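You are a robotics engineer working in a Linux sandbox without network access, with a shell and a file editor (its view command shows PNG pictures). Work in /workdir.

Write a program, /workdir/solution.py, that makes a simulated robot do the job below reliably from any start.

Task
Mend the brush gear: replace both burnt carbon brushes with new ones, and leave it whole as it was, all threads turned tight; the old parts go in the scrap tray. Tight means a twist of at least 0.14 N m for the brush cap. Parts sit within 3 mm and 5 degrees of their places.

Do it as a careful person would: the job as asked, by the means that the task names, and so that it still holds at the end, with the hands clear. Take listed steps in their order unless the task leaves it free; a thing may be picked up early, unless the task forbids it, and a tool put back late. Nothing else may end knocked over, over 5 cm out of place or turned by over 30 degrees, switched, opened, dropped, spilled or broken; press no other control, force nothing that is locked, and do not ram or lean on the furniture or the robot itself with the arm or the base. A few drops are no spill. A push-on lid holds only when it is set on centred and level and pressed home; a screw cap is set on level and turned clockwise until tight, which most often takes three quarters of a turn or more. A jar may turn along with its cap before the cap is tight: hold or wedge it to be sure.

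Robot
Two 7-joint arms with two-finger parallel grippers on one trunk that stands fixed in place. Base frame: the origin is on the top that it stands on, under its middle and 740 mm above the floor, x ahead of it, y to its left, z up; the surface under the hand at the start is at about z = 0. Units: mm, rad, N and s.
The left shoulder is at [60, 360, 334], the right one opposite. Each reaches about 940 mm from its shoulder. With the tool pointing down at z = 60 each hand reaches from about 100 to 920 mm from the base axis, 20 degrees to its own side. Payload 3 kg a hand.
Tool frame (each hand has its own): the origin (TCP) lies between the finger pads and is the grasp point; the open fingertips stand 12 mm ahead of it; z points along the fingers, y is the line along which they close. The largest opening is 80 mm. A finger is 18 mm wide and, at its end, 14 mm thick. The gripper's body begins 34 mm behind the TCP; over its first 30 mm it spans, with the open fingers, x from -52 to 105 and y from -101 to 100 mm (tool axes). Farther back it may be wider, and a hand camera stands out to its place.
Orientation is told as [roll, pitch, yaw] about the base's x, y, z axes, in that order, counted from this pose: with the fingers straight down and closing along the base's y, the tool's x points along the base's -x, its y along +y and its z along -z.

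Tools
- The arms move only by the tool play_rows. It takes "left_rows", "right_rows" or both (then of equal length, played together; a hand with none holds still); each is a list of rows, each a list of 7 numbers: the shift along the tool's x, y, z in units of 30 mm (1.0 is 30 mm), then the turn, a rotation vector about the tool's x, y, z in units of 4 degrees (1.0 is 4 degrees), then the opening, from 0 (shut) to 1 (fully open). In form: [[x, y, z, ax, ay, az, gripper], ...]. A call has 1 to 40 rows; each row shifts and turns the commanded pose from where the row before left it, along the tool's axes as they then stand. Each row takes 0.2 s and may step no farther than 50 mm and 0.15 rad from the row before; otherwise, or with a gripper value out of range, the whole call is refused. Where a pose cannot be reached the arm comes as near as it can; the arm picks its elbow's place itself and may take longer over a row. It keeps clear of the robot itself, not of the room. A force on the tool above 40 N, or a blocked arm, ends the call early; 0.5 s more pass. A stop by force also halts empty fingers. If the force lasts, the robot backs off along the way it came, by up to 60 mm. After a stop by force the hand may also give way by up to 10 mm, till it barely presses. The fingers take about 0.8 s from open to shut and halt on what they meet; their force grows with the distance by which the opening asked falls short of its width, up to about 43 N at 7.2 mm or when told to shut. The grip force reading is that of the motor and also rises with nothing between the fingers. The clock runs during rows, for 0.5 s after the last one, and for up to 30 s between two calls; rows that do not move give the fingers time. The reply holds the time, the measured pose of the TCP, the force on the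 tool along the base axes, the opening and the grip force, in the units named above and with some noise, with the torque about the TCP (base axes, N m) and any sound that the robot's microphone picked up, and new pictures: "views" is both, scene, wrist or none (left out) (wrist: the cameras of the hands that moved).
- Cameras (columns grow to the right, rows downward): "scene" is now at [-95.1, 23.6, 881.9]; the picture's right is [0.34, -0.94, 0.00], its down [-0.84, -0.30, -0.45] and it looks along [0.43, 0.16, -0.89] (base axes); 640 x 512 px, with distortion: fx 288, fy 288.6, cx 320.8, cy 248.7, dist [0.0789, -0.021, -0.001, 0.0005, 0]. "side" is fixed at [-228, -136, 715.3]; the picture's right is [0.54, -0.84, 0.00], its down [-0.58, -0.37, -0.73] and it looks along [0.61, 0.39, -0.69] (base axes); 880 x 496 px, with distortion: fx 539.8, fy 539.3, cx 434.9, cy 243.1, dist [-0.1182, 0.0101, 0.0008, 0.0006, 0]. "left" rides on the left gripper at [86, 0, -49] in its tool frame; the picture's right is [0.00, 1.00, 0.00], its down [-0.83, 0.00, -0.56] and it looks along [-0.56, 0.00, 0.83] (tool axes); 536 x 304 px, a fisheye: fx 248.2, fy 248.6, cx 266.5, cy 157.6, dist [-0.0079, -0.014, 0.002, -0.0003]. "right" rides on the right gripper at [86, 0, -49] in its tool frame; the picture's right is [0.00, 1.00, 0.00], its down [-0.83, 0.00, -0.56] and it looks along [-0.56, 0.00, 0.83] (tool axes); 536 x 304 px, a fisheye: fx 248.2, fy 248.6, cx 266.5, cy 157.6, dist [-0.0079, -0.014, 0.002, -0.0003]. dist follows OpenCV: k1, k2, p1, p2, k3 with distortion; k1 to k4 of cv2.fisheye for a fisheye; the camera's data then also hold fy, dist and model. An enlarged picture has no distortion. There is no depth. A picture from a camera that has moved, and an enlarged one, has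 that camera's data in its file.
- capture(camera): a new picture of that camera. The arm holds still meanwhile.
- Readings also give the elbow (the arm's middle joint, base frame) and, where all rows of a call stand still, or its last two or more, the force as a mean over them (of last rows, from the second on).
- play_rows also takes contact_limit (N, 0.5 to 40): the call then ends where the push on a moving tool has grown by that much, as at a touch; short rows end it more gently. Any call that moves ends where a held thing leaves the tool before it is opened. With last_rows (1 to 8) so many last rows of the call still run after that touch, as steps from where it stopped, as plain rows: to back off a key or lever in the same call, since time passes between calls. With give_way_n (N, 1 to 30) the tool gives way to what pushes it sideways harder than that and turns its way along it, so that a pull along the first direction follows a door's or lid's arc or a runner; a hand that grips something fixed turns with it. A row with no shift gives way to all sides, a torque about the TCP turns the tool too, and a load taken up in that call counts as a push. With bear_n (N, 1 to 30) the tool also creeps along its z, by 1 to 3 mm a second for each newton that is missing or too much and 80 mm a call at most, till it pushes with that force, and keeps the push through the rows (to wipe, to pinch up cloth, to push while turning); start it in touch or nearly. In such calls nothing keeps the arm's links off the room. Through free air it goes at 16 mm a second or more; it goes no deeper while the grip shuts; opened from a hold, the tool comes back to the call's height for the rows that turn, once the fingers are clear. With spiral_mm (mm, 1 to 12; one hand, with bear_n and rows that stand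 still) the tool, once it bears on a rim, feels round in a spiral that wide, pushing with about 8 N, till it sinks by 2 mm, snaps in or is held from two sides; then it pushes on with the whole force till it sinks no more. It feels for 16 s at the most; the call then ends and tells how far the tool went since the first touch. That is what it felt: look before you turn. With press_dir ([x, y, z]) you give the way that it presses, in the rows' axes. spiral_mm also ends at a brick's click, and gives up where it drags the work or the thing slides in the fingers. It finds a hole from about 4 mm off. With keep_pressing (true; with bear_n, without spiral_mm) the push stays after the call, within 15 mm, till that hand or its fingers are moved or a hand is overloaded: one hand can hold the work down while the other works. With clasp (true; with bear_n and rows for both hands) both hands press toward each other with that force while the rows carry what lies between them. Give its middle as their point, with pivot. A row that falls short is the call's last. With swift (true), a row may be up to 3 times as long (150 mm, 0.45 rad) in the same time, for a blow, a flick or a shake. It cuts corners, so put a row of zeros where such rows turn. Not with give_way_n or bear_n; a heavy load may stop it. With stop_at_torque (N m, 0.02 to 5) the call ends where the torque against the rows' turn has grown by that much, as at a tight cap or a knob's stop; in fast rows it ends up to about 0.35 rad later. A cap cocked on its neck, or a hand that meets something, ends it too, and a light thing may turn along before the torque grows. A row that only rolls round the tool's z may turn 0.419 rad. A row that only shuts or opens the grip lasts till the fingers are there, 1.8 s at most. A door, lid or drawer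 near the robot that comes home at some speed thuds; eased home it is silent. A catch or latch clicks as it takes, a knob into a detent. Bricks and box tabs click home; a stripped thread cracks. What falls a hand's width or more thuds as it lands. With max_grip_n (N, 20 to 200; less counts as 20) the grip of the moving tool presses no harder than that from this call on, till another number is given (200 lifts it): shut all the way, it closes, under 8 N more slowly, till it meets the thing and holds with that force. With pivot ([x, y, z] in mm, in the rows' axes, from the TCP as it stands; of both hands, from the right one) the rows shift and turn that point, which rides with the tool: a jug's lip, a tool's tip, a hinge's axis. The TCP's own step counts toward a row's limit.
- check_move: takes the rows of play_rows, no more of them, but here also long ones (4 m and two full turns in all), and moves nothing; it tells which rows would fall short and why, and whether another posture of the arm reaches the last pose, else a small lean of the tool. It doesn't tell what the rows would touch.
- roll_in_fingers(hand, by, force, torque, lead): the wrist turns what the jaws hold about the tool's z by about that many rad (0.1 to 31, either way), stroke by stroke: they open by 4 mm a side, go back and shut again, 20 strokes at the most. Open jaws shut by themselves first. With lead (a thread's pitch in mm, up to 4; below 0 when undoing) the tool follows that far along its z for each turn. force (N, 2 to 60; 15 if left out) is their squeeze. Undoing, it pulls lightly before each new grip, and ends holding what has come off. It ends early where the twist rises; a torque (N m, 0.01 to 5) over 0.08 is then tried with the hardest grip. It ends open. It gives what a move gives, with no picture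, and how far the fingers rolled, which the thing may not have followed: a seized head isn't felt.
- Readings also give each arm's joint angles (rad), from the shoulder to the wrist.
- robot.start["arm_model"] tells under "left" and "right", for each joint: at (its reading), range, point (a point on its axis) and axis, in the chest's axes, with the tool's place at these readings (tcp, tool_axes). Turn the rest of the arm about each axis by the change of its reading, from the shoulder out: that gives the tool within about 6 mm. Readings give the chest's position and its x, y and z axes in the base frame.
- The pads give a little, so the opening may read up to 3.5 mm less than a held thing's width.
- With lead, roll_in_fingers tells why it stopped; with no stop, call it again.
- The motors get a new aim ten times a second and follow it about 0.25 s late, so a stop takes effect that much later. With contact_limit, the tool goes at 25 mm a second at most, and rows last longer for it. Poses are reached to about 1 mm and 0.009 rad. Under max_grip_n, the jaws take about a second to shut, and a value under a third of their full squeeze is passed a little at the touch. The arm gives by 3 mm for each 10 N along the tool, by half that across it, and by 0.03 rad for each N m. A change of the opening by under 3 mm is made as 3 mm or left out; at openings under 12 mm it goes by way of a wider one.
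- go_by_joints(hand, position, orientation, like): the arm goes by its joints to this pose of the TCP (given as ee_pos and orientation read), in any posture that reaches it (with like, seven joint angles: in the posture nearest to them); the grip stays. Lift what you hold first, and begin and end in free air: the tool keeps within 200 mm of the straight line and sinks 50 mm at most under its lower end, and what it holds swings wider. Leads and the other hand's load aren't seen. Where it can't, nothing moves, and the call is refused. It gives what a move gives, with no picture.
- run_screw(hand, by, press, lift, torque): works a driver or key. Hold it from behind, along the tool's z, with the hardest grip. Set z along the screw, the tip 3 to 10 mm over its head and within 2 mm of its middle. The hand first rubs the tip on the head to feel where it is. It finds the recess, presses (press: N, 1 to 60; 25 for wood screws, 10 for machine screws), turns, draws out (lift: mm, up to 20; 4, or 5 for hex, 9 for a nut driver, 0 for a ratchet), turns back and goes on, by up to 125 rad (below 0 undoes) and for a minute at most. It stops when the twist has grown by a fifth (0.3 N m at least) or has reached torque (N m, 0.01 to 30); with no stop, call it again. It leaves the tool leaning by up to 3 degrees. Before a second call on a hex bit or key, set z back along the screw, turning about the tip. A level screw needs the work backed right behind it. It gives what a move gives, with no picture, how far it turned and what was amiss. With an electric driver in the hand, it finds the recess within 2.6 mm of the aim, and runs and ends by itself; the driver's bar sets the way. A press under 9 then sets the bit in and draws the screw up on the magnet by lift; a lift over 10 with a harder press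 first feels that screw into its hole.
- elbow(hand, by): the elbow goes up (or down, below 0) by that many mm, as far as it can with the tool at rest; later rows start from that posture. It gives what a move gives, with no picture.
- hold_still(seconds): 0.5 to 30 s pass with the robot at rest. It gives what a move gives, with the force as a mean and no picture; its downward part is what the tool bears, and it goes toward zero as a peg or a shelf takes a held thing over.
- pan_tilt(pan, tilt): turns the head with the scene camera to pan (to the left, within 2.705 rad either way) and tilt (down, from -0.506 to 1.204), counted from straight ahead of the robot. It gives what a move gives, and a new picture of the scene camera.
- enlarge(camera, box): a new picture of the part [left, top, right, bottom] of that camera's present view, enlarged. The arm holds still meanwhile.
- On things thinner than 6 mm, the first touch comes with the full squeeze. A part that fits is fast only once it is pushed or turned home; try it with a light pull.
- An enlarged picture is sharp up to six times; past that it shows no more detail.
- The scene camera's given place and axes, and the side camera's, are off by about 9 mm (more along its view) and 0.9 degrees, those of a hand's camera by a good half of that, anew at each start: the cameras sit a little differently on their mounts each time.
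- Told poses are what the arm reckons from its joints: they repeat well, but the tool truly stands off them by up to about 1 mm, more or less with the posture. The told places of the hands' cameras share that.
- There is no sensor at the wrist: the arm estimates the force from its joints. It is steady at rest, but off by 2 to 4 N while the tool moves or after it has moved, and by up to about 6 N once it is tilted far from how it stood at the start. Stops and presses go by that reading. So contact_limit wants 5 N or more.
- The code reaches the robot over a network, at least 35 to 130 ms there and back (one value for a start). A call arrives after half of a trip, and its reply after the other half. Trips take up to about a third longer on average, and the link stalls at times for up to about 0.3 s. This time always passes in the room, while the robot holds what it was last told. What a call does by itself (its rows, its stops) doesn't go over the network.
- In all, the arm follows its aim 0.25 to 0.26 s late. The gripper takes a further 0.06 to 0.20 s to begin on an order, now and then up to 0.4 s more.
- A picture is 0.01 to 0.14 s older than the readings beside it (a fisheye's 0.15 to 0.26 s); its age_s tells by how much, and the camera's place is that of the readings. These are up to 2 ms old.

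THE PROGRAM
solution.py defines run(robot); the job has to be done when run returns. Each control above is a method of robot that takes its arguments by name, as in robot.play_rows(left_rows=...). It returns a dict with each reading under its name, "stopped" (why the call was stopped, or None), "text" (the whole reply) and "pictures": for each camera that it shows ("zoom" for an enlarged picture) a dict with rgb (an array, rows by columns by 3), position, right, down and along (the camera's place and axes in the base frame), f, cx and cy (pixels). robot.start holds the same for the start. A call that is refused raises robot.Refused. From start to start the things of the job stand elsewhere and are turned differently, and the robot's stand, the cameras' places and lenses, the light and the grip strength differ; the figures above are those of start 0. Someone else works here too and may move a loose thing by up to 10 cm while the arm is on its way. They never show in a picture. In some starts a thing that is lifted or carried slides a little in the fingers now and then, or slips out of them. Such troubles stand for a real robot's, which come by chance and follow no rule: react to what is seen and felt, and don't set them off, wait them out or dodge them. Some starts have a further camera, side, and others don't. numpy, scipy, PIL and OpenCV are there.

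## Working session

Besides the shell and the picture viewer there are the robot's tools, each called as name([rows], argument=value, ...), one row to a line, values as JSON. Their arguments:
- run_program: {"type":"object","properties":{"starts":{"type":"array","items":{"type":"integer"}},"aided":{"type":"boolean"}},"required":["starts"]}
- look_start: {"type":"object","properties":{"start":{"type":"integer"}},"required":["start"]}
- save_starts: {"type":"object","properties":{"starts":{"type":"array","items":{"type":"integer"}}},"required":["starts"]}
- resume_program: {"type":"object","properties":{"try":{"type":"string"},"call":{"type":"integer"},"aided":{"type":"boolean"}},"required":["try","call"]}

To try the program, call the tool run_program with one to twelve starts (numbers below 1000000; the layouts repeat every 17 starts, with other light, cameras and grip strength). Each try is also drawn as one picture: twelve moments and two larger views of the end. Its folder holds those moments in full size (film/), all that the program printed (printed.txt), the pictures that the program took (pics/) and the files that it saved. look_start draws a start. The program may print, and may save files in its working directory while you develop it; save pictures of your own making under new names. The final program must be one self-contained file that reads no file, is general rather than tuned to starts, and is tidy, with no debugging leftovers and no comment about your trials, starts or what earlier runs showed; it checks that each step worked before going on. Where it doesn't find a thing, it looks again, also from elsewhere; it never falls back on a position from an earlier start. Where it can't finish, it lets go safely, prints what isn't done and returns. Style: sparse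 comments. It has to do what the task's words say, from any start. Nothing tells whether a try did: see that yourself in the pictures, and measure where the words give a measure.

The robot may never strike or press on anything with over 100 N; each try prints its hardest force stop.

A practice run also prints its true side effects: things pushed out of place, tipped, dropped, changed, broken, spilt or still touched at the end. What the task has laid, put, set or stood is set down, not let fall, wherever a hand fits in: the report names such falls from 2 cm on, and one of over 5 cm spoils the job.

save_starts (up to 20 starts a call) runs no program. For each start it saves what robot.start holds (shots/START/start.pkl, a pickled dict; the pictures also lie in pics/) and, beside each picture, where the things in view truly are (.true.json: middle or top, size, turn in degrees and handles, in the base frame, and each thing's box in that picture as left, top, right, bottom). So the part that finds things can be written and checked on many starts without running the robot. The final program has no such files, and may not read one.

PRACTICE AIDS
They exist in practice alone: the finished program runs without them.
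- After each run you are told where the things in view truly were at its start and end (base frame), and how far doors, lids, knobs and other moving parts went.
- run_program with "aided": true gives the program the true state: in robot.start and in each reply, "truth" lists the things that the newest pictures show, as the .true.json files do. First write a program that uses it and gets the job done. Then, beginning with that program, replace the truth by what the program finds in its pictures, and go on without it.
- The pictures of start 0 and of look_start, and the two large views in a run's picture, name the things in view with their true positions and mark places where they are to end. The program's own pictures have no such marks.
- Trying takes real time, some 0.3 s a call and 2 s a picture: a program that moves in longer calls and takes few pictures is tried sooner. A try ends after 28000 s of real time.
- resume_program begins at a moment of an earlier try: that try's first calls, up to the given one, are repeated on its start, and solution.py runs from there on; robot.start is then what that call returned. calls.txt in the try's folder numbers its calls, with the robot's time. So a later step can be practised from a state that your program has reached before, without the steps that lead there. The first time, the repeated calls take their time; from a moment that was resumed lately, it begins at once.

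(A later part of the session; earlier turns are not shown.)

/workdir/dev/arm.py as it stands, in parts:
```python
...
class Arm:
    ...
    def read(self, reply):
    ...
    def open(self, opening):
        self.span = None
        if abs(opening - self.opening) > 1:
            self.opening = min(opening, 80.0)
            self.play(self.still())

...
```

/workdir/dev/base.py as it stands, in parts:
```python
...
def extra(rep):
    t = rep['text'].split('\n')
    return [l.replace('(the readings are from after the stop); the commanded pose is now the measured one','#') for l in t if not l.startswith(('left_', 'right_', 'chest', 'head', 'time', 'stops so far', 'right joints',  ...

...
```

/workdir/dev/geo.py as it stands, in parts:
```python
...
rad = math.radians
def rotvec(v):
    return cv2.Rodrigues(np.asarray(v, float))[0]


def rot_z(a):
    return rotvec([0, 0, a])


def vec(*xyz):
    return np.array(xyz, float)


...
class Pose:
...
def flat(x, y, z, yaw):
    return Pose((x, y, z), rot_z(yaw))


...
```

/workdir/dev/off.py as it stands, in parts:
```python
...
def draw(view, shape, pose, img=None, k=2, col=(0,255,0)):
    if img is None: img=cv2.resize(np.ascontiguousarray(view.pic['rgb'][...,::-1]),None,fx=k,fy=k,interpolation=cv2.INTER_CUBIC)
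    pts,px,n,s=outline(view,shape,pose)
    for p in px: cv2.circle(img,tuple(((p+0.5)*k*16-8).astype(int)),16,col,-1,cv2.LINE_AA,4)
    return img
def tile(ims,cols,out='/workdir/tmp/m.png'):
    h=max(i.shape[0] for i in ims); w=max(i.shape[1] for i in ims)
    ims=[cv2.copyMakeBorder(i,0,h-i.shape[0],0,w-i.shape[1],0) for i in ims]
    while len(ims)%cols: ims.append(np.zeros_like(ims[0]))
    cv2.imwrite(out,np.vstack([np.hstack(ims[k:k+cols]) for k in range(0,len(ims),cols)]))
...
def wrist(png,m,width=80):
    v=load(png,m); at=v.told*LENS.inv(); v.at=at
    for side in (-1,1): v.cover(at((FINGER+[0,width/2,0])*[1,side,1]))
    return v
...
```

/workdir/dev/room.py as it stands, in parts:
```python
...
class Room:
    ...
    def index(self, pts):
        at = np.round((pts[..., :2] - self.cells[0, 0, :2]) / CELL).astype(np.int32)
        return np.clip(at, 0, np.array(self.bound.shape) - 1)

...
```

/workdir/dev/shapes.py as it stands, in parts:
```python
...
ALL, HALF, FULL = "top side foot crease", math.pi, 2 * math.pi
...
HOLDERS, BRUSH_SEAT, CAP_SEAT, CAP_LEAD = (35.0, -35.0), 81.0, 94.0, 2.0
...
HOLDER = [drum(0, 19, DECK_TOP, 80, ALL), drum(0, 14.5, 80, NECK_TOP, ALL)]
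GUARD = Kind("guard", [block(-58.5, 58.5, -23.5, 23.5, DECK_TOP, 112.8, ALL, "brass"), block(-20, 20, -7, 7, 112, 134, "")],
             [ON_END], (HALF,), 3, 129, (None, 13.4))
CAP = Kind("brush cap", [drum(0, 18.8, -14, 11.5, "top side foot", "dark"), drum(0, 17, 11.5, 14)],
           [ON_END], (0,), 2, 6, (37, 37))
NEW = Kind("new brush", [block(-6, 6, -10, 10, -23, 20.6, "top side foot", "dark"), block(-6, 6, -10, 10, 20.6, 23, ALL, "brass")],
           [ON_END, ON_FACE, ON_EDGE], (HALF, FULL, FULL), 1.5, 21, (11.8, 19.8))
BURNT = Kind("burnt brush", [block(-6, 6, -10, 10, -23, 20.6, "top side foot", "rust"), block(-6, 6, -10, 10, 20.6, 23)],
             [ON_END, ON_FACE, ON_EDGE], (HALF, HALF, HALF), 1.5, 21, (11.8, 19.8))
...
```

run_program(starts=[0,3,12], aided=true)

```text
start 0: the program ran to its end; ended at 502 s after 309 calls; force stops 0; side effects: none; picture: runs/015_start0/film.png
truly, at the start (base frame, mm): new carbon brush middle [179.0, 134.0, 23.0], turned -106.0 degrees; new carbon brush middle [239.0, 246.0, 23.0], turned 113.0 degrees; brush guard middle [290.0, 64.0, 104.0], turned -135.0 degrees; scrap top [456.0, 192.0, 4.0], turned 151.0 degrees; leaflet middle [568.0, -24.0, 133.0], turned -127.0 degrees; yellow coil middle [523.0, 460.0, 12.0], turned -116.0 degrees; blue coil middle [590.0, 392.0, 12.0], turned -139.0 degrees; blue coil middle [590.0, 534.0, 12.0], turned -150.0 degrees; hand nut middle [633.0, 315.0, 8.0], turned -135.0 degrees; scrap tray middle [456.0, 192.0, 15.0], turned 151.0 degrees; red coil middle [654.0, 463.0, 12.0], turned -155.0 degrees; connection board middle [721.0, 368.0, 9.0], turned -135.0 degrees
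truly, at the end (base frame, mm): new carbon brush middle [314.0, 89.0, 81.0], turned -135.0 degrees; new carbon brush middle [265.0, 39.0, 81.0], turned 45.0 degrees; brush cap middle [315.0, 88.0, 94.0], turned -137.0 degrees; brush guard middle [290.0, 64.0, 104.0], turned -135.0 degrees; burnt carbon brush middle [474.0, 183.0, 27.0], turned -135.0 degrees; burnt carbon brush middle [433.0, 206.0, 27.0], turned -135.0 degrees; scrap top [456.0, 192.0, 4.0], turned 151.0 degrees; scrap tray middle [456.0, 192.0, 15.0], turned 151.0 degrees; leaflet middle [568.0, -24.0, 133.0], turned -127.0 degrees
end 502.0

start 3: the program ran to its end; ended at 211 s after 475 calls; force stops 0; side effects: br cap1 is still touched; picture: runs/015_start3/film.png
truly, at the start (base frame, mm): new carbon brush middle [94.0, 56.0, 23.0], turned -133.0 degrees; new carbon brush middle [189.0, 81.0, 23.0], turned 163.0 degrees; brush guard middle [219.0, -7.0, 104.0], turned -135.0 degrees; scrap top [369.0, 123.0, 4.0], turned 135.0 degrees; leaflet middle [510.0, -24.0, 133.0], turned -135.0 degrees; blue coil middle [520.0, 322.0, 12.0], turned -139.0 degrees; hand nut middle [562.0, 244.0, 8.0], turned -135.0 degrees; red coil middle [583.0, 392.0, 12.0], turned -155.0 degrees; connection board middle [651.0, 297.0, 9.0], turned -135.0 degrees; yellow coil middle [453.0, 389.0, 12.0], turned -116.0 degrees; blue coil middle [520.0, 463.0, 12.0], turned -150.0 degrees; scrap tray middle [369.0, 123.0, 15.0], turned 135.0 degrees
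truly, at the end (base frame, mm): new carbon brush middle [94.0, 56.0, 23.0], turned -133.0 degrees; new carbon brush middle [189.0, 81.0, 23.0], turned 163.0 degrees; brush cap middle [206.0, 265.0, 14.0], turned 43.0 degrees; brush cap middle [193.0, -32.0, 127.0], turned -134.0 degrees; brush guard middle [116.0, 159.0, 30.0], turned -135.0 degrees; burnt carbon brush middle [244.0, 18.0, 81.0], turned -135.0 degrees; burnt carbon brush middle [194.0, -32.0, 81.0], turned -135.0 degrees; scrap top [369.0, 123.0, 4.0], turned 135.0 degrees; scrap tray middle [369.0, 123.0, 15.0], turned 135.0 degrees; leaflet middle [510.0, -24.0, 133.0], turned -135.0 degrees
ne 1383, in run
    step()
    ~~~~^^
  File "solution.py", line 1272, in unscrew
    self.insist(cap, twist_off, lambda: None)
    ~~~~~~~~~~~^^^^^^^^^^^^^^^^^^^^^^^^^^^^^^
  File "solution.py", line 1153, in insist
    return action()
  File "solution.py", line 1265, in twist_off
    return self.park()
           ~~~~~~~~~^^
  File "solution.py", line 1124, in park
    raise Trouble(f"there is no room to set the {kind.name} down")
<run_path>.Trouble: there is no room to set the brush cap down

start 12: the program ran to its end; ended at 272 s after 190 calls; force stops 0; side effects: none; picture: runs/015_start12/film.png
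truly, at the start (base frame, mm): new carbon brush middle [296.0, 248.0, 23.0], turned 165.0 degrees; new carbon brush middle [406.0, 158.0, 6.0], turned 85.0 degrees; brush guard middle [290.0, 64.0, 104.0], turned -135.0 degrees; scrap top [484.0, 214.0, 4.0], turned -146.0 degrees; leaflet middle [561.0, -9.0, 133.0], turned -127.0 degrees; yellow coil middle [523.0, 460.0, 12.0], turned -116.0 degrees; blue coil middle [590.0, 392.0, 12.0], turned -139.0 degrees; blue coil middle [590.0, 534.0, 12.0], turned -150.0 degrees; red coil middle [654.0, 463.0, 12.0], turned -155.0 degrees; hand nut middle [633.0, 315.0, 8.0], turned -135.0 degrees; scrap tray middle [484.0, 214.0, 15.0], turned -146.0 degrees; connection board middle [721.0, 368.0, 9.0], turned -135.0 degrees
truly, at the end (base frame, mm): new carbon brush middle [315.0, 89.0, 81.0], turned -135.0 degrees; new carbon brush middle [406.0, 158.0, 6.0], turned 85.0 degrees; brush cap middle [56.0, 161.0, 14.0], turned -134.0 degrees; brush cap middle [237.0, 325.0, 14.0], turned 89.0 degrees; brush guard middle [176.0, 188.0, 30.0], turned -90.0 degrees; burnt carbon brush middle [463.0, 199.0, 27.0], turned -135.0 degrees; burnt carbon brush middle [509.0, 231.0, 27.0], turned -135.0 degrees; scrap top [484.0, 214.0, 4.0], turned -146.0 degrees; scrap tray middle [484.0, 214.0, 15.0], turned -146.0 degrees; leaflet middle [561.0, -9.0, 133.0], turned -127.0 degrees; hand nut middle [633.0, 315.0, 8.0], turned -135.0 degrees; blue coil middle [590.0, 392.0, 12.0], turned -139.0 degrees; yellow coil middle [523.0, 460.0, 12.0], turned -116.0 degrees
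ile "solution.py", line 1383, in run
    step()
    ~~~~^^
  File "solution.py", line 1328, in fit_brush
    self.insist(brush, push_in)
    ~~~~~~~~~~~^^^^^^^^^^^^^^^^
  File "solution.py", line 1153, in insist
    return action()
  File "solution.py", line 1306, in push_in
    self.fetch(brush, rad(15))
    ~~~~~~~~~~^^^^^^^^^^^^^^^^
  File "solution.py", line 1138, in fetch
    raise Trouble(f"the hand cannot get at a {thing.kind.name}")
<run_path>.Trouble: the hand cannot get at a new brush
```

```bash
cd /workdir; wc -l solution.py; ls runs/015_start0; grep -v '^  t' runs/015_start0/log.txt | cut -c1-220
```

```text
1396 solution.py
calls.txt
film
film.png
log.txt
pics
printed.txt
solution.py
STEP finding the parts 0.0 call 0
GEAR guard [290.8  64.8   0. ] yaw45.1 z[  0.   0. 100.] TRUE [290.0, 64.0, 104.0] yaw-135.0 tilt0 [ 1.3 -1.5 -0.5 -4.7  5.2 -1.7]
    seed scrap tray 0@461,192:0.92>0.65
    seed new brush 0@240,247:0.64>0.75
    seed new brush 0@183,133:0.47>0.76
SEEN scrap tray [458.  193.8   0. ] yaw150.6 z[  0.   0. 100.] TRUE [456.0, 192.0, 15.0] yaw151.0 tilt0 
SEEN new brush [180.3 134.8  23. ] yaw73.0 z[  0.   0. 100.] TRUE [179.0, 134.0, 23.0] yaw-106.0 tilt0 
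SEEN new brush [239.5 246.9  23. ] yaw113.7 z[  0.   0. 100.] TRUE [239.0, 246.0, 23.0] yaw113.0 tilt0 
STEP taking off the guard 38.1 call 28
GRIP 42 guard [  0.7   0.  129.3] -> [  1.4  -0.1 130.5] rot [-0.   0.1  0. ] 0.99 [ 69.2 159.3 -56.9] yaw45.1 z[  0.  -0. 100.] TRUE [69.0, 159.0, 48.0] yaw-135.0 tilt0
STEP unscrewing cap 1 67.8 call 46
GRIP 70 brush cap [0.4 0.  5.9] -> [2.7 0.1 4.6] rot [ 0.   3.5 -0. ] 0.65 [207.3 189.9  33.6] yaw-90.2 z[ -6.  -1. 100.] TRUE [206.0, 189.0, 34.0] yaw-180.0 tilt1
STEP unscrewing cap 2 117.6 call 74
GRIP 107 brush cap [-0.   0.   5.6] -> [2.7 0.4 4.4] rot [0.  3.8 0. ] 0.63 [237.5 340.4  33.7] yaw-90.0 z[ -7.  -2. 100.] TRUE [237.0, 340.0, 34.0] yaw90.0 tilt0
STEP scrapping burnt brush 1 187.1 call 111
GLANCE 126 scrap tray [458.  193.8   0. ] yaw150.6 z[  0.   0. 100.] -> [450.2 198.    0. ] yaw150.7 z[  0.   0. 100.] 0.59 TRUE [456.0, 192.0, 15.0] yaw151.0 tilt0
GLANCE 129 scrap tray [450.2 198.    0. ] yaw150.7 z[  0.   0. 100.] -> [451.6 197.2   0. ] yaw150.7 z[  0.   0. 100.] 0.57 TRUE [456.0, 192.0, 15.0] yaw151.0 tilt0
GRIP 132 burnt brush [-0.4 -0.  20.5] -> [ 0.2 -0.7 21.5] rot [-0.  -2.1 -0. ] 0.69 [474.7 184.2  44.6] yaw45.1 z[  3.  -3. 100.] TRUE [474.0, 184.0, 46.0] yaw-135.0 tilt1
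STEP scrapping burnt brush 2 214.9 call 136
GLANCE 146 scrap tray [450.2 198.    0. ] yaw150.7 z[  0.   0. 100.] -> [457.8 193.8   0. ] yaw150.7 z[  0.   0. 100.] 0.54 TRUE [456.0, 192.0, 15.0] yaw151.0 tilt0
GLANCE 149 scrap tray [457.8 193.8   0. ] yaw150.7 z[  0.   0. 100.] -> [457.9 193.4   0. ] yaw150.7 z[  0.   0. 100.] 0.52 TRUE [456.0, 192.0, 15.0] yaw151.0 tilt0
GRIP 152 burnt brush [ 0.3 -0.  21.4] -> [ 0.7 -0.8 22.4] rot [ 0.  -1.7 -0. ] 0.66 [434.1 207.9  44. ] yaw45.0 z[  2.  -2. 100.] TRUE [434.0, 207.0, 45.0] yaw-135.0 tilt1
STEP fitting new brush 1 237.5 call 156
GLANCE 159 new brush [180.3 134.8  23. ] yaw73.0 z[  0.   0. 100.] -> [181.1 133.9  23. ] yaw72.4 z[  0.   0. 100.] 0.75 TRUE [179.0, 134.0, 23.0] yaw-106.0 tilt0
GRIP 169 new brush [ 0.3 -0.  20.8] -> [ 1.1  0.1 21.7] rot [0.  4.3 0. ] 0.41 [316.4  88.2 138.4] yaw45.1 z[ -6.   6. 100.] TRUE [314.0, 90.0, 140.0] yaw-135.0 tilt0
HOLDER 0 [1.1 0.6 0. ] 0.55
GLANCE 178 new brush [315.9  88.4  81. ] yaw45.1 z[  0.   0. 100.] -> None 0.00 TRUE [314.0, 89.0, 81.0] yaw-135.0 tilt0
STEP fitting new brush 2 267.6 call 178
GLANCE 181 new brush [239.5 246.9  23. ] yaw113.7 z[  0.   0. 100.] -> [239.8 246.8  23. ] yaw113.2 z[  0.   0. 100.] 0.71 TRUE [239.0, 246.0, 23.0] yaw113.0 tilt0
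GRIP 191 new brush [-0.1 -0.  20.6] -> [ 0.1 -1.2 19.6] rot [ 0.  -2.5 -0. ] 0.97 [267.4  41.4 139.3] yaw45.2 z[  3.  -4. 100.] TRUE [265.0, 42.0, 138.0] yaw45.0 tilt1
HOLDER 1 [1.3 0.3 0. ] 0.60
GLANCE 200 new brush [266.9  38.9  81. ] yaw45.1 z[  0.   0. 100.] -> None 0.00 TRUE [265.0, 39.0, 81.0] yaw45.0 tilt0
STEP screwing on cap 1 297.0 call 200
GLANCE 203 brush cap [205. 190.  14.] yaw-90.1 z[  0.   0. 100.] -> [206.  191.1  14. ] yaw-4.0 z[  0.   0. 100.] 0.59 TRUE [204.0, 191.0, 14.0] yaw-179.0 tilt0
GRIP 213 brush cap [ 0.2 -0.   5.7] -> [0.9 0.4 5.3] rot [-0.   3.9  0. ] 0.41 [316.7  89.4 134. ] yaw86.3 z[ -3.  -6. 100.] TRUE [316.0, 87.0, 134.0] yaw-89.0 tilt0
STEP screwing on cap 2 390.0 call 248
GLANCE 251 brush cap [235. 340.  14.] yaw-90.0 z[  0.   0. 100.] -> [236.3 340.4  14. ] yaw0.9 z[  0.   0. 100.] 0.61 TRUE [235.0, 340.0, 14.0] yaw90.0 tilt0
GRIP 258 brush cap [-0.3 -0.   5.6] -> [1.1 0.5 5.4] rot [0.  3.9 0. ] 0.62 [268.3  41.1 134.6] yaw92.9 z[ -3.  -6. 100.] TRUE [267.0, 39.0, 134.0] yaw-178.0 tilt1
STEP putting the guard back 478.2 call 292
GLANCE 295 guard [ 70. 160. -74.] yaw45.1 z[  0.   0. 100.] -> [ 70.7 160.9 -74. ] yaw44.8 z[  0.   0. 100.] 0.72 TRUE [70.0, 160.0, 30.0] yaw-135.0 tilt0
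GRIP 302 guard [ -0.3  -0.  129.1] -> [  0.3   0.3 130.3] rot [ 0.1  0.5 -0. ] 0.93 [292.3  64.6  49.4] yaw45.0 z[ -1.  -0. 100.] TRUE [290.0, 63.0, 154.0] yaw-135.0 tilt0
STEP end 502.0 call 309
```

```bash
cd /workdir; awk '/STEP fitting new brush 2/,/STEP screwing on cap 2/' runs/015_start0/log.txt | cut -c1-250 | sed 's/; the commanded pose is now the measured one//'; awk '/STEP putting/,0' runs/015_start0/log.txt | tail -9| cut -c1-250
```

```text
STEP fitting new brush 2 267.6 call 178
  t271.3 n13 p[239.7 247.2  92.8] y134.9 p-1.2 w35.8 f[ 0.1  0.2 -0.9] tz-0.05 
GLANCE 181 new brush [239.5 246.9  23. ] yaw113.7 z[  0.   0. 100.] -> [239.8 246.8  23. ] yaw113.2 z[  0.   0. 100.] 0.71 TRUE [239.0, 246.0, 23.0] yaw113.0 tilt0
  t272.8 n2 p[239.7 247.2  80.3] y203.7 p0.0 w35.8 f[-0.5  1.2 -1.6] tz0.11 
  t274.3 n4 p[240.1 246.5  43.5] y203.2 p0.0 w35.8 f[2.1 0.6 0.8] tz0.05 
  t275.7 n2 p[240.1 246.4  43.6] y203.2 p0.0 w11.8 f[2.3 0.5 1. ] tz0.05 {'max_grip_n': 200}
  t276.8 n2 p[239.6 246.1  55.4] y203.2 p0.0 w11.8 f[ 2.   1.2 -0.5] tz-0.03 
  t280.8 n16 p[267.8  39.9 159.1] y203.2 p0.0 w11.8 f[ 2.4  0.8 -0.1] tz-0.07 
  t281.8 n2 p[265.2  40.2 160.1] y135.1 p0.1 w11.8 f[ 3.1  0.8 -0.2] tz-0.19 
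  t282.9 n2 p[266.5  39.6 160. ] y135.1 p0.1 w11.8 f[2.7 0.7 0. ] tz-0.1 
  t283.9 n2 p[266.5  40.6 158.9] y135.1 p0.1 w11.8 f[2.6 0.8 0.6] tz0.02 
GRIP 191 new brush [-0.1 -0.  20.6] -> [ 0.1 -1.2 19.6] rot [ 0.  -2.5 -0. ] 0.97 [267.4  41.4 139.3] yaw45.2 z[  3.  -4. 100.] TRUE [265.0, 42.0, 138.0] yaw45.0 tilt1
HOLDER 1 [1.3 0.3 0. ] 0.60
  t285.1 n2 p[264.7  38.4 133.7] y135.1 p0.1 w11.8 f[1.8 2.1 0.1] tz0.09 
  t286.2 n2 p[265.6  38.7 133.6] y135.1 p2.6 w11.8 f[1.3 2.  0.1] tz-0.02 
  t287.2 n2 p[265.6  38.7 133.6] y135.1 p2.6 w11.8 f[1.3 2.  0.1] tz-0.02 
  t288.3 n2 p[265.6  38.7 133.6] y135.1 p2.6 w11.8 f[1.3 2.  0.1] tz-0.03 
  t289.7 n18 p[265.6  38.8 130.5] y135.1 p2.6 w11.8 f[1.  2.7 0.7] tz-0.12 {'contact_limit': 6} stopped in row 4 (right hand): the force on the tool changed by as much as was asked; the commanded pose now lies on the row's line, as far along as the t
  t294.9 n2 p[265.7  37.7 101.6] y135.1 p2.6 w11.8 f[1.2 2.1 1.1] tz0.08 {'bear_n': 10, 'spiral_mm': 3, 'press_dir': [-0.04528110547886946, -4.605319280215444e-20, 0.9989742846973644]} the right tool went since the first touch: [0.1, -0.9, -8.2] stop
  t295.9 n1 p[265.7  37.7 101.5] y135.2 p1.3 w29.8 f[1.  2.1 0.1] tz0.08 
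  t297.0 n2 p[265.   38.1 137.2] y135.2 p1.3 w29.8 f[ 0.9  1.  -0.9] tz-0.19 
GLANCE 200 new brush [266.9  38.9  81. ] yaw45.1 z[  0.   0. 100.] -> None 0.00 TRUE [265.0, 39.0, 81.0] yaw45.0 tilt0
STEP screwing on cap 1 297.0 call 200
  t299.7 n8 p[205.1 190.1  68.9] y135.2 p1.3 w60.8 f[ 0.5  1.8 -0.5] tz-0.16 
GLANCE 203 brush cap [205. 190.  14.] yaw-90.1 z[  0.   0. 100.] -> [206.  191.1  14. ] yaw-4.0 z[  0.   0. 100.] 0.59 TRUE [204.0, 191.0, 14.0] yaw-179.0 tilt0
  t301.0 n2 p[206.  191.7  55.4] y150.2 p0.0 w60.8 f[0.9 0.9 0.7] tz0.03 
  t302.0 n2 p[206.5 190.6  56.5] y150.2 p0.0 w60.8 f[ 0.4  1.5 -0.2] tz-0.08 
  t303.1 n2 p[206.1 191.7  55.4] y150.2 p0.0 w60.8 f[0.1 1.5 0.5] tz-0.07 
  t304.2 n2 p[205.5 190.4  56.7] y150.2 p0.0 w60.8 f[-0.1  2.5  0.6] tz-0.12 
  t305.6 n4 p[205.7 191.3  19.5] y150.2 p0.0 w60.8 f[1.  0.9 0.5] tz-0.02 
  t307.6 n2 p[205.7 191.1  19.7] y150.2 p0.0 w37.4 f[0.8 1.1 0.1] tz0.03 {'max_grip_n': 200}
  t308.6 n2 p[205.5 191.3  31.9] y150.2 p0.0 w37.4 f[ 1.6  1.6 -1.3] tz-0.14 
  t313.2 n19 p[315.9  88.8 139.3] y150.2 p0.0 w37.4 f[ 0.4  1.2 -0.7] tz-0.03 
GRIP 213 brush cap [ 0.2 -0.   5.7] -> [0.9 0.4 5.3] rot [-0.   3.9  0. ] 0.41 [316.7  89.4 134. ] yaw86.3 z[ -3.  -6. 100.] TRUE [316.0, 87.0, 134.0] yaw-89.0 tilt0
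  t314.4 n2 p[314.4  89.6 126.4] y240.4 p0.2 w37.4 f[-0.9  0.6  0. ] tz-0.01 
  t315.5 n2 p[315.8  89.1 126.2] y240.4 p-3.7 w37.4 f[-1.5  0.6 -0.4] tz-0.01 
  t316.6 n2 p[314.4  89.8 126.1] y240.4 p-3.7 w37.4 f[-0.5  0.  -1. ] tz0.04 
  t317.6 n2 p[315.2  89.1 126.3] y240.4 p-3.7 w37.4 f[-1.2  0.  -1.1] tz-0.07 
  t320.4 n11 p[315.5  88.8 108.5] y240.4 p-3.7 w37.4 f[-0.1  1.5  0.5] tz-0.1 {'contact_limit': 5} stopped in row 11 (right hand): the force on the tool changed by as much as was asked; the commanded pose now lies on the row's line, as far along as t
  t321.5 n2 p[315.5  88.8 108.5] y240.4 p-3.7 w37.4 f[-0.3  1.8  0. ] tz-0.1 {'max_grip_n': 28}
  t325.4 n12 p[314.2  87.9 104.7] y240.4 p-3.7 w37.8 f[1.4 2.5 0.9] tz-0.2 {'bear_n': 5, 'stop_at_torque': 0.3} stopped in row 8 (right hand): the torque grew by the amount asked
  t326.7 n1 p[314.2  87.9 104.7] y80.9 p3.5 w45.4 f[1.4 3.  0.2] tz-0.22 
  t328.8 n7 p[313.9  87.8 104.9] y80.9 p3.5 w45.4 f[-0.3  2.  -2. ] tz0.0 
  t329.8 n2 p[316.3  89.6 105.3] y240.4 p-3.8 w45.4 f[-0.7  2.1 -1.1] tz-0.12 
  t330.9 n2 p[315.3  89.3 105.1] y240.4 p-0.0 w45.4 f[-0.2  1.9 -1.2] tz-0.11 
  t332.1 n2 p[314.7  89.9 104.3] y240.4 p-0.0 w37.1 f[-2.3  3.6 -1.5] tz0.01 {'max_grip_n': 200}
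  t336.0 n12 p[313.3  89.3 102.8] y-119.6 p-0.0 w37.1 f[-6.7 -0.4  3.7] tz0.11 {'bear_n': 5, 'stop_at_torque': 0.3}
  t337.5 n1 p[313.3  89.3 102.7] y-29.6 p-0.0 w46.1 f[-0.4  2.5 -0.5] tz0.13 
  t340.6 n12 p[315.   89.4 100.8] y330.4 p-0.0 w46.1 f[ 1.8  0.6 -0.8] tz-0.11 
  t341.6 n2 p[316.   89.9 102.3] y240.4 p-0.0 w46.1 f[ 1.2  1.2 -0.4] tz-0.14 
  t342.7 n2 p[314.7  89.2 100.5] y240.4 p0.0 w46.1 f[ 1.4  1.1 -0.1] tz-0.02 
  t343.8 n2 p[316.   89.8 100.4] y240.4 p0.0 w46.1 f[ 1.1  1.3 -0.3] tz-0.07 
  t344.8 n2 p[316.   89.8 100.4] y240.4 p0.0 w46.1 f[ 1.1  1.3 -0.3] tz-0.07 
  t346.6 n2 p[315.1  90.1 100.3] y240.4 p0.0 w37.1 f[ 0.6  4.5 -0.7] tz-0.16 {'max_grip_n': 200}
  t358.4 n34 p[313.2  89.5  98.5] y-119.6 p0.0 w37.1 f[-8.7 -1.2  7. ] tz-0.08 {'bear_n': 5, 'stop_at_torque': 0.3}
  t359.8 n1 p[313.2  89.4  98.5] y-29.6 p-0.0 w46.1 f[0.4 0.9 0.9] tz-0.08 
  t362.9 n12 p[315.8  90.   97.5] y330.4 p-0.0 w46.1 f[-0.1  1.7 -1. ] tz-0.03 
  t363.9 n2 p[315.8  89.8  97.1] y240.4 p0.0 w46.1 f[ 0.   1.7 -0.3] tz0.09 
  t365.0 n2 p[315.   89.4  97. ] y240.4 p0.0 w46.1 f[ 0.8  1.5 -0.4] tz0.08 
  t366.1 n2 p[315.8  89.4  97.8] y240.4 p0.0 w46.1 f[ 0.4  1.5 -1.3] tz0.06 
  t367.9 n2 p[315.1  89.7  97.8] y240.4 p0.0 w37.1 f[-2.8  3.1 -1.6] tz-0.03 {'max_grip_n': 200}
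  t375.3 n34 p[313.3  89.4  96.4] y-119.6 p0.0 w37.1 f[-5.9  0.4  3.1] tz-0.13 {'bear_n': 5, 'stop_at_torque': 0.3}
  t377.3 n1 p[313.2  89.4  96.4] y-29.6 p-0.0 w46.1 f[0.2 0.9 0.2] tz-0.11 
  t380.3 n12 p[315.9  88.8  95.4] y330.4 p-0.0 w46.1 f[0.4 0.8 0.9] tz-0.03 
  t381.4 n2 p[315.5  89.8  95.1] y240.4 p0.0 w46.1 f[1.  1.  0.7] tz-0.04 
  t382.8 n2 p[315.2  90.   95.1] y240.4 p0.0 w37.1 f[-0.1  1.4  0.8] tz-0.05 {'max_grip_n': 200}
  t387.8 n34 p[314.1  87.2  94.2] y240.4 p0.0 w37.1 f[0.2 0.5 1.6] tz-0.15 {'bear_n': 5, 'stop_at_torque': 0.3} stopped in row 21 (right hand): the torque grew by the amount asked
  t388.8 n1 p[314.1  87.2  94.2] y81.5 p-0.0 w46.1 f[1.5 0.9 1. ] tz0.01 
  t390.0 n2 p[313.9  87.3 130.2] y81.5 p-0.0 w46.1 f[1.  0.7 0.1] tz-0.18 
STEP screwing on cap 2 390.0 call 248
  t490.1 n13 p[291.7  65.  179.6] y224.8 p0.0 w13.4 f[-0.3 -0.3 -0.7] tz-0.22 
GRIP 302 guard [ -0.3  -0.  129.1] -> [  0.3   0.3 130.3] rot [ 0.1  0.5 -0. ] 0.93 [292.3  64.6  49.4] yaw45.0 z[ -1.  -0. 100.] TRUE [290.0, 63.0, 154.0] yaw-135.0 tilt0
  t491.4 n2 p[291.2  65.6 170.2] y225.1 p-0.1 w13.4 f[ 0.6  0.2 -0.4] tz0.02 
  t493.3 n6 p[291.3  66.4 140.3] y225.1 p-0.6 w13.4 f[ 0.6  2.9 -1. ] tz0.08 {'contact_limit': 8}
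  t496.4 n12 p[291.   65.6 129.1] y225.1 p-0.6 w13.4 f[-4.8 -8.2 24.6] tz0.06 {'bear_n': 28} heard: snap
  t498.3 n1 p[291.   65.6 129. ] y225.1 p-0.6 w31.4 f[-1.1  2.2  0. ] tz-0.02 
  t499.8 n4 p[290.8  66.6 180.3] y225.1 p-0.6 w31.4 f[ 0.6  1.4 -0.2] tz-0.26 
  t502.0 n7 p[291.6  65.5 260.2] y225.1 p-0.6 w31.4 f[ 0.8  1.  -0.9] tz-0.21 
STEP end 502.0 call 309
```

```bash
cd /workdir; cat > dev/t9.py <<'E'
exec(open('/workdir/dev/off.py').read())
run='/workdir/runs/015_start0/'
m=vec(1.3,-1.5,-0.5,-4.7e-3,5.2e-3,-1.7e-3)
def get(n,w):
    return wrist(run+f'pics/{n:03d}_zoom.png',m,w)
ims=[]
FLIP=rotvec([math.pi,0,0])
for n,kind,w,g,R in [(70,CAP,37.3,(0.4,0,5.9),FLIP),(213,CAP,37.3,(0.2,0,5.7),FLIP),(169,NEW,11.8,(.3,0,20.8),FLIP@rot_z(HALF/2)),(191,NEW,11.8,(-.1,0,20.6),FLIP@rot_z(HALF/2)),(132,BURNT,11.8,(-.4,0,20.5),FLIP@rot_z(HALF/2)),(302,GUARD,13.4,(-.3,0,129.1),FLIP)]:
    v=get(n,w); p=v.at*Pose(g,R)
    im=draw(v,kind.shape,p,k=1)
    if kind is NEW:
        k=int(n==191); H=flat(290.8,64.8,0,rad(45.1))*flat(HOLDERS[k],0,0,0); draw(v,HOLDER,H,im,1,(255,0,255))
    ims.append(im)
tile(ims,3)
E
python dev/t9.py
```

```text
Traceback (most recent call last):
  File "/workdir/dev/t9.py", line 9, in <module>
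    v=get(n,w); p=v.at*Pose(g,R)
  File "/workdir/dev/t9.py", line 5, in get
    return wrist(run+f'pics/{n:03d}_zoom.png',m,w)
  File "<string>", line 25, in wrist
  File "<string>", line 8, in load
FileNotFoundError: [Errno 2] No such file or directory: '/workdir/runs/015_start0/pics/070_zoom.json'
```

View /workdir/tmp/m.png

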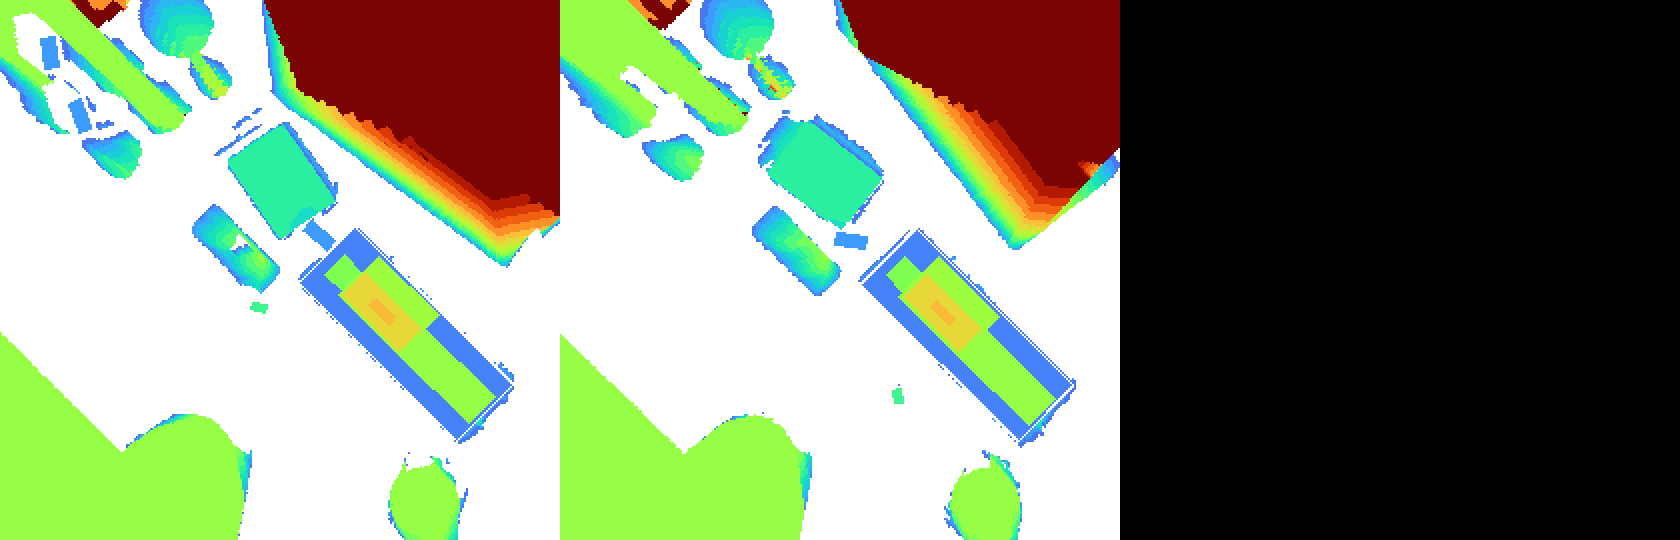

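```bash
cd /workdir; ls runs/015_start0/pics | grep zoom.png | tr '\n' ' '; sed -n '1,12p;40,46p' runs/015_start0/calls.txt | cut -c1-150; wc -l runs/015_start0/calls.txt
```

```text
005_zoom.png 009_zoom.png 012_zoom.png 016_zoom.png 019_zoom.png 023_zoom.png 026_zoom.png 030_zoom.png 033_zoom.png 051_zoom.png 087_zoom.png 131_zoom.png 152_zoom.png 155_zoom.png 158_zoom.png 174_zoom.png 177_zoom.png 180_zoom.png 188_zoom.png 198_zoom.png 209_zoom.png 212_zoom.png 223_zoom.png 233_zoom.png 236_zoom.png 247_zoom.png 288_zoom.png 296_zoom.png 336_zoom.png 343_zoom.png 1 5.6 s play_rows
2 8.5 s go_by_joints
3 9.6 s play_rows
4 9.7 s enlarge
5 10.1 s check_move
6 14.3 s play_rows
7 14.5 s enlarge
8 14.7 s check_move
9 18.0 s play_rows
10 18.1 s enlarge
11 18.3 s check_move
12 21.1 s play_rows
40 58.7 s check_move
41 61.9 s play_rows
42 62.1 s enlarge
43 63.2 s play_rows
44 65.5 s play_rows
45 66.5 s play_rows
46 67.8 s play_rows
309 runs/015_start0/calls.txt
```

```bash
cd /workdir; cat >> dev/off.py <<'E'
def pic(run,call):
    calls=[int(l.split()[0]) for l in open(run+'/calls.txt') if 'enlarge' in l]
    fs=sorted(glob.glob(run+'/pics/*zoom.png'),key=lambda f:int(f.split('/')[-1].split('_')[0]))
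    return fs[calls.index(call)]
E
sed -i "s#wrist(run+f'pics/{n:03d}_zoom.png',m,w)#wrist(pic(run,n),m,w)#" dev/t9.py; python dev/t9.py
```

```text
(no output)
```

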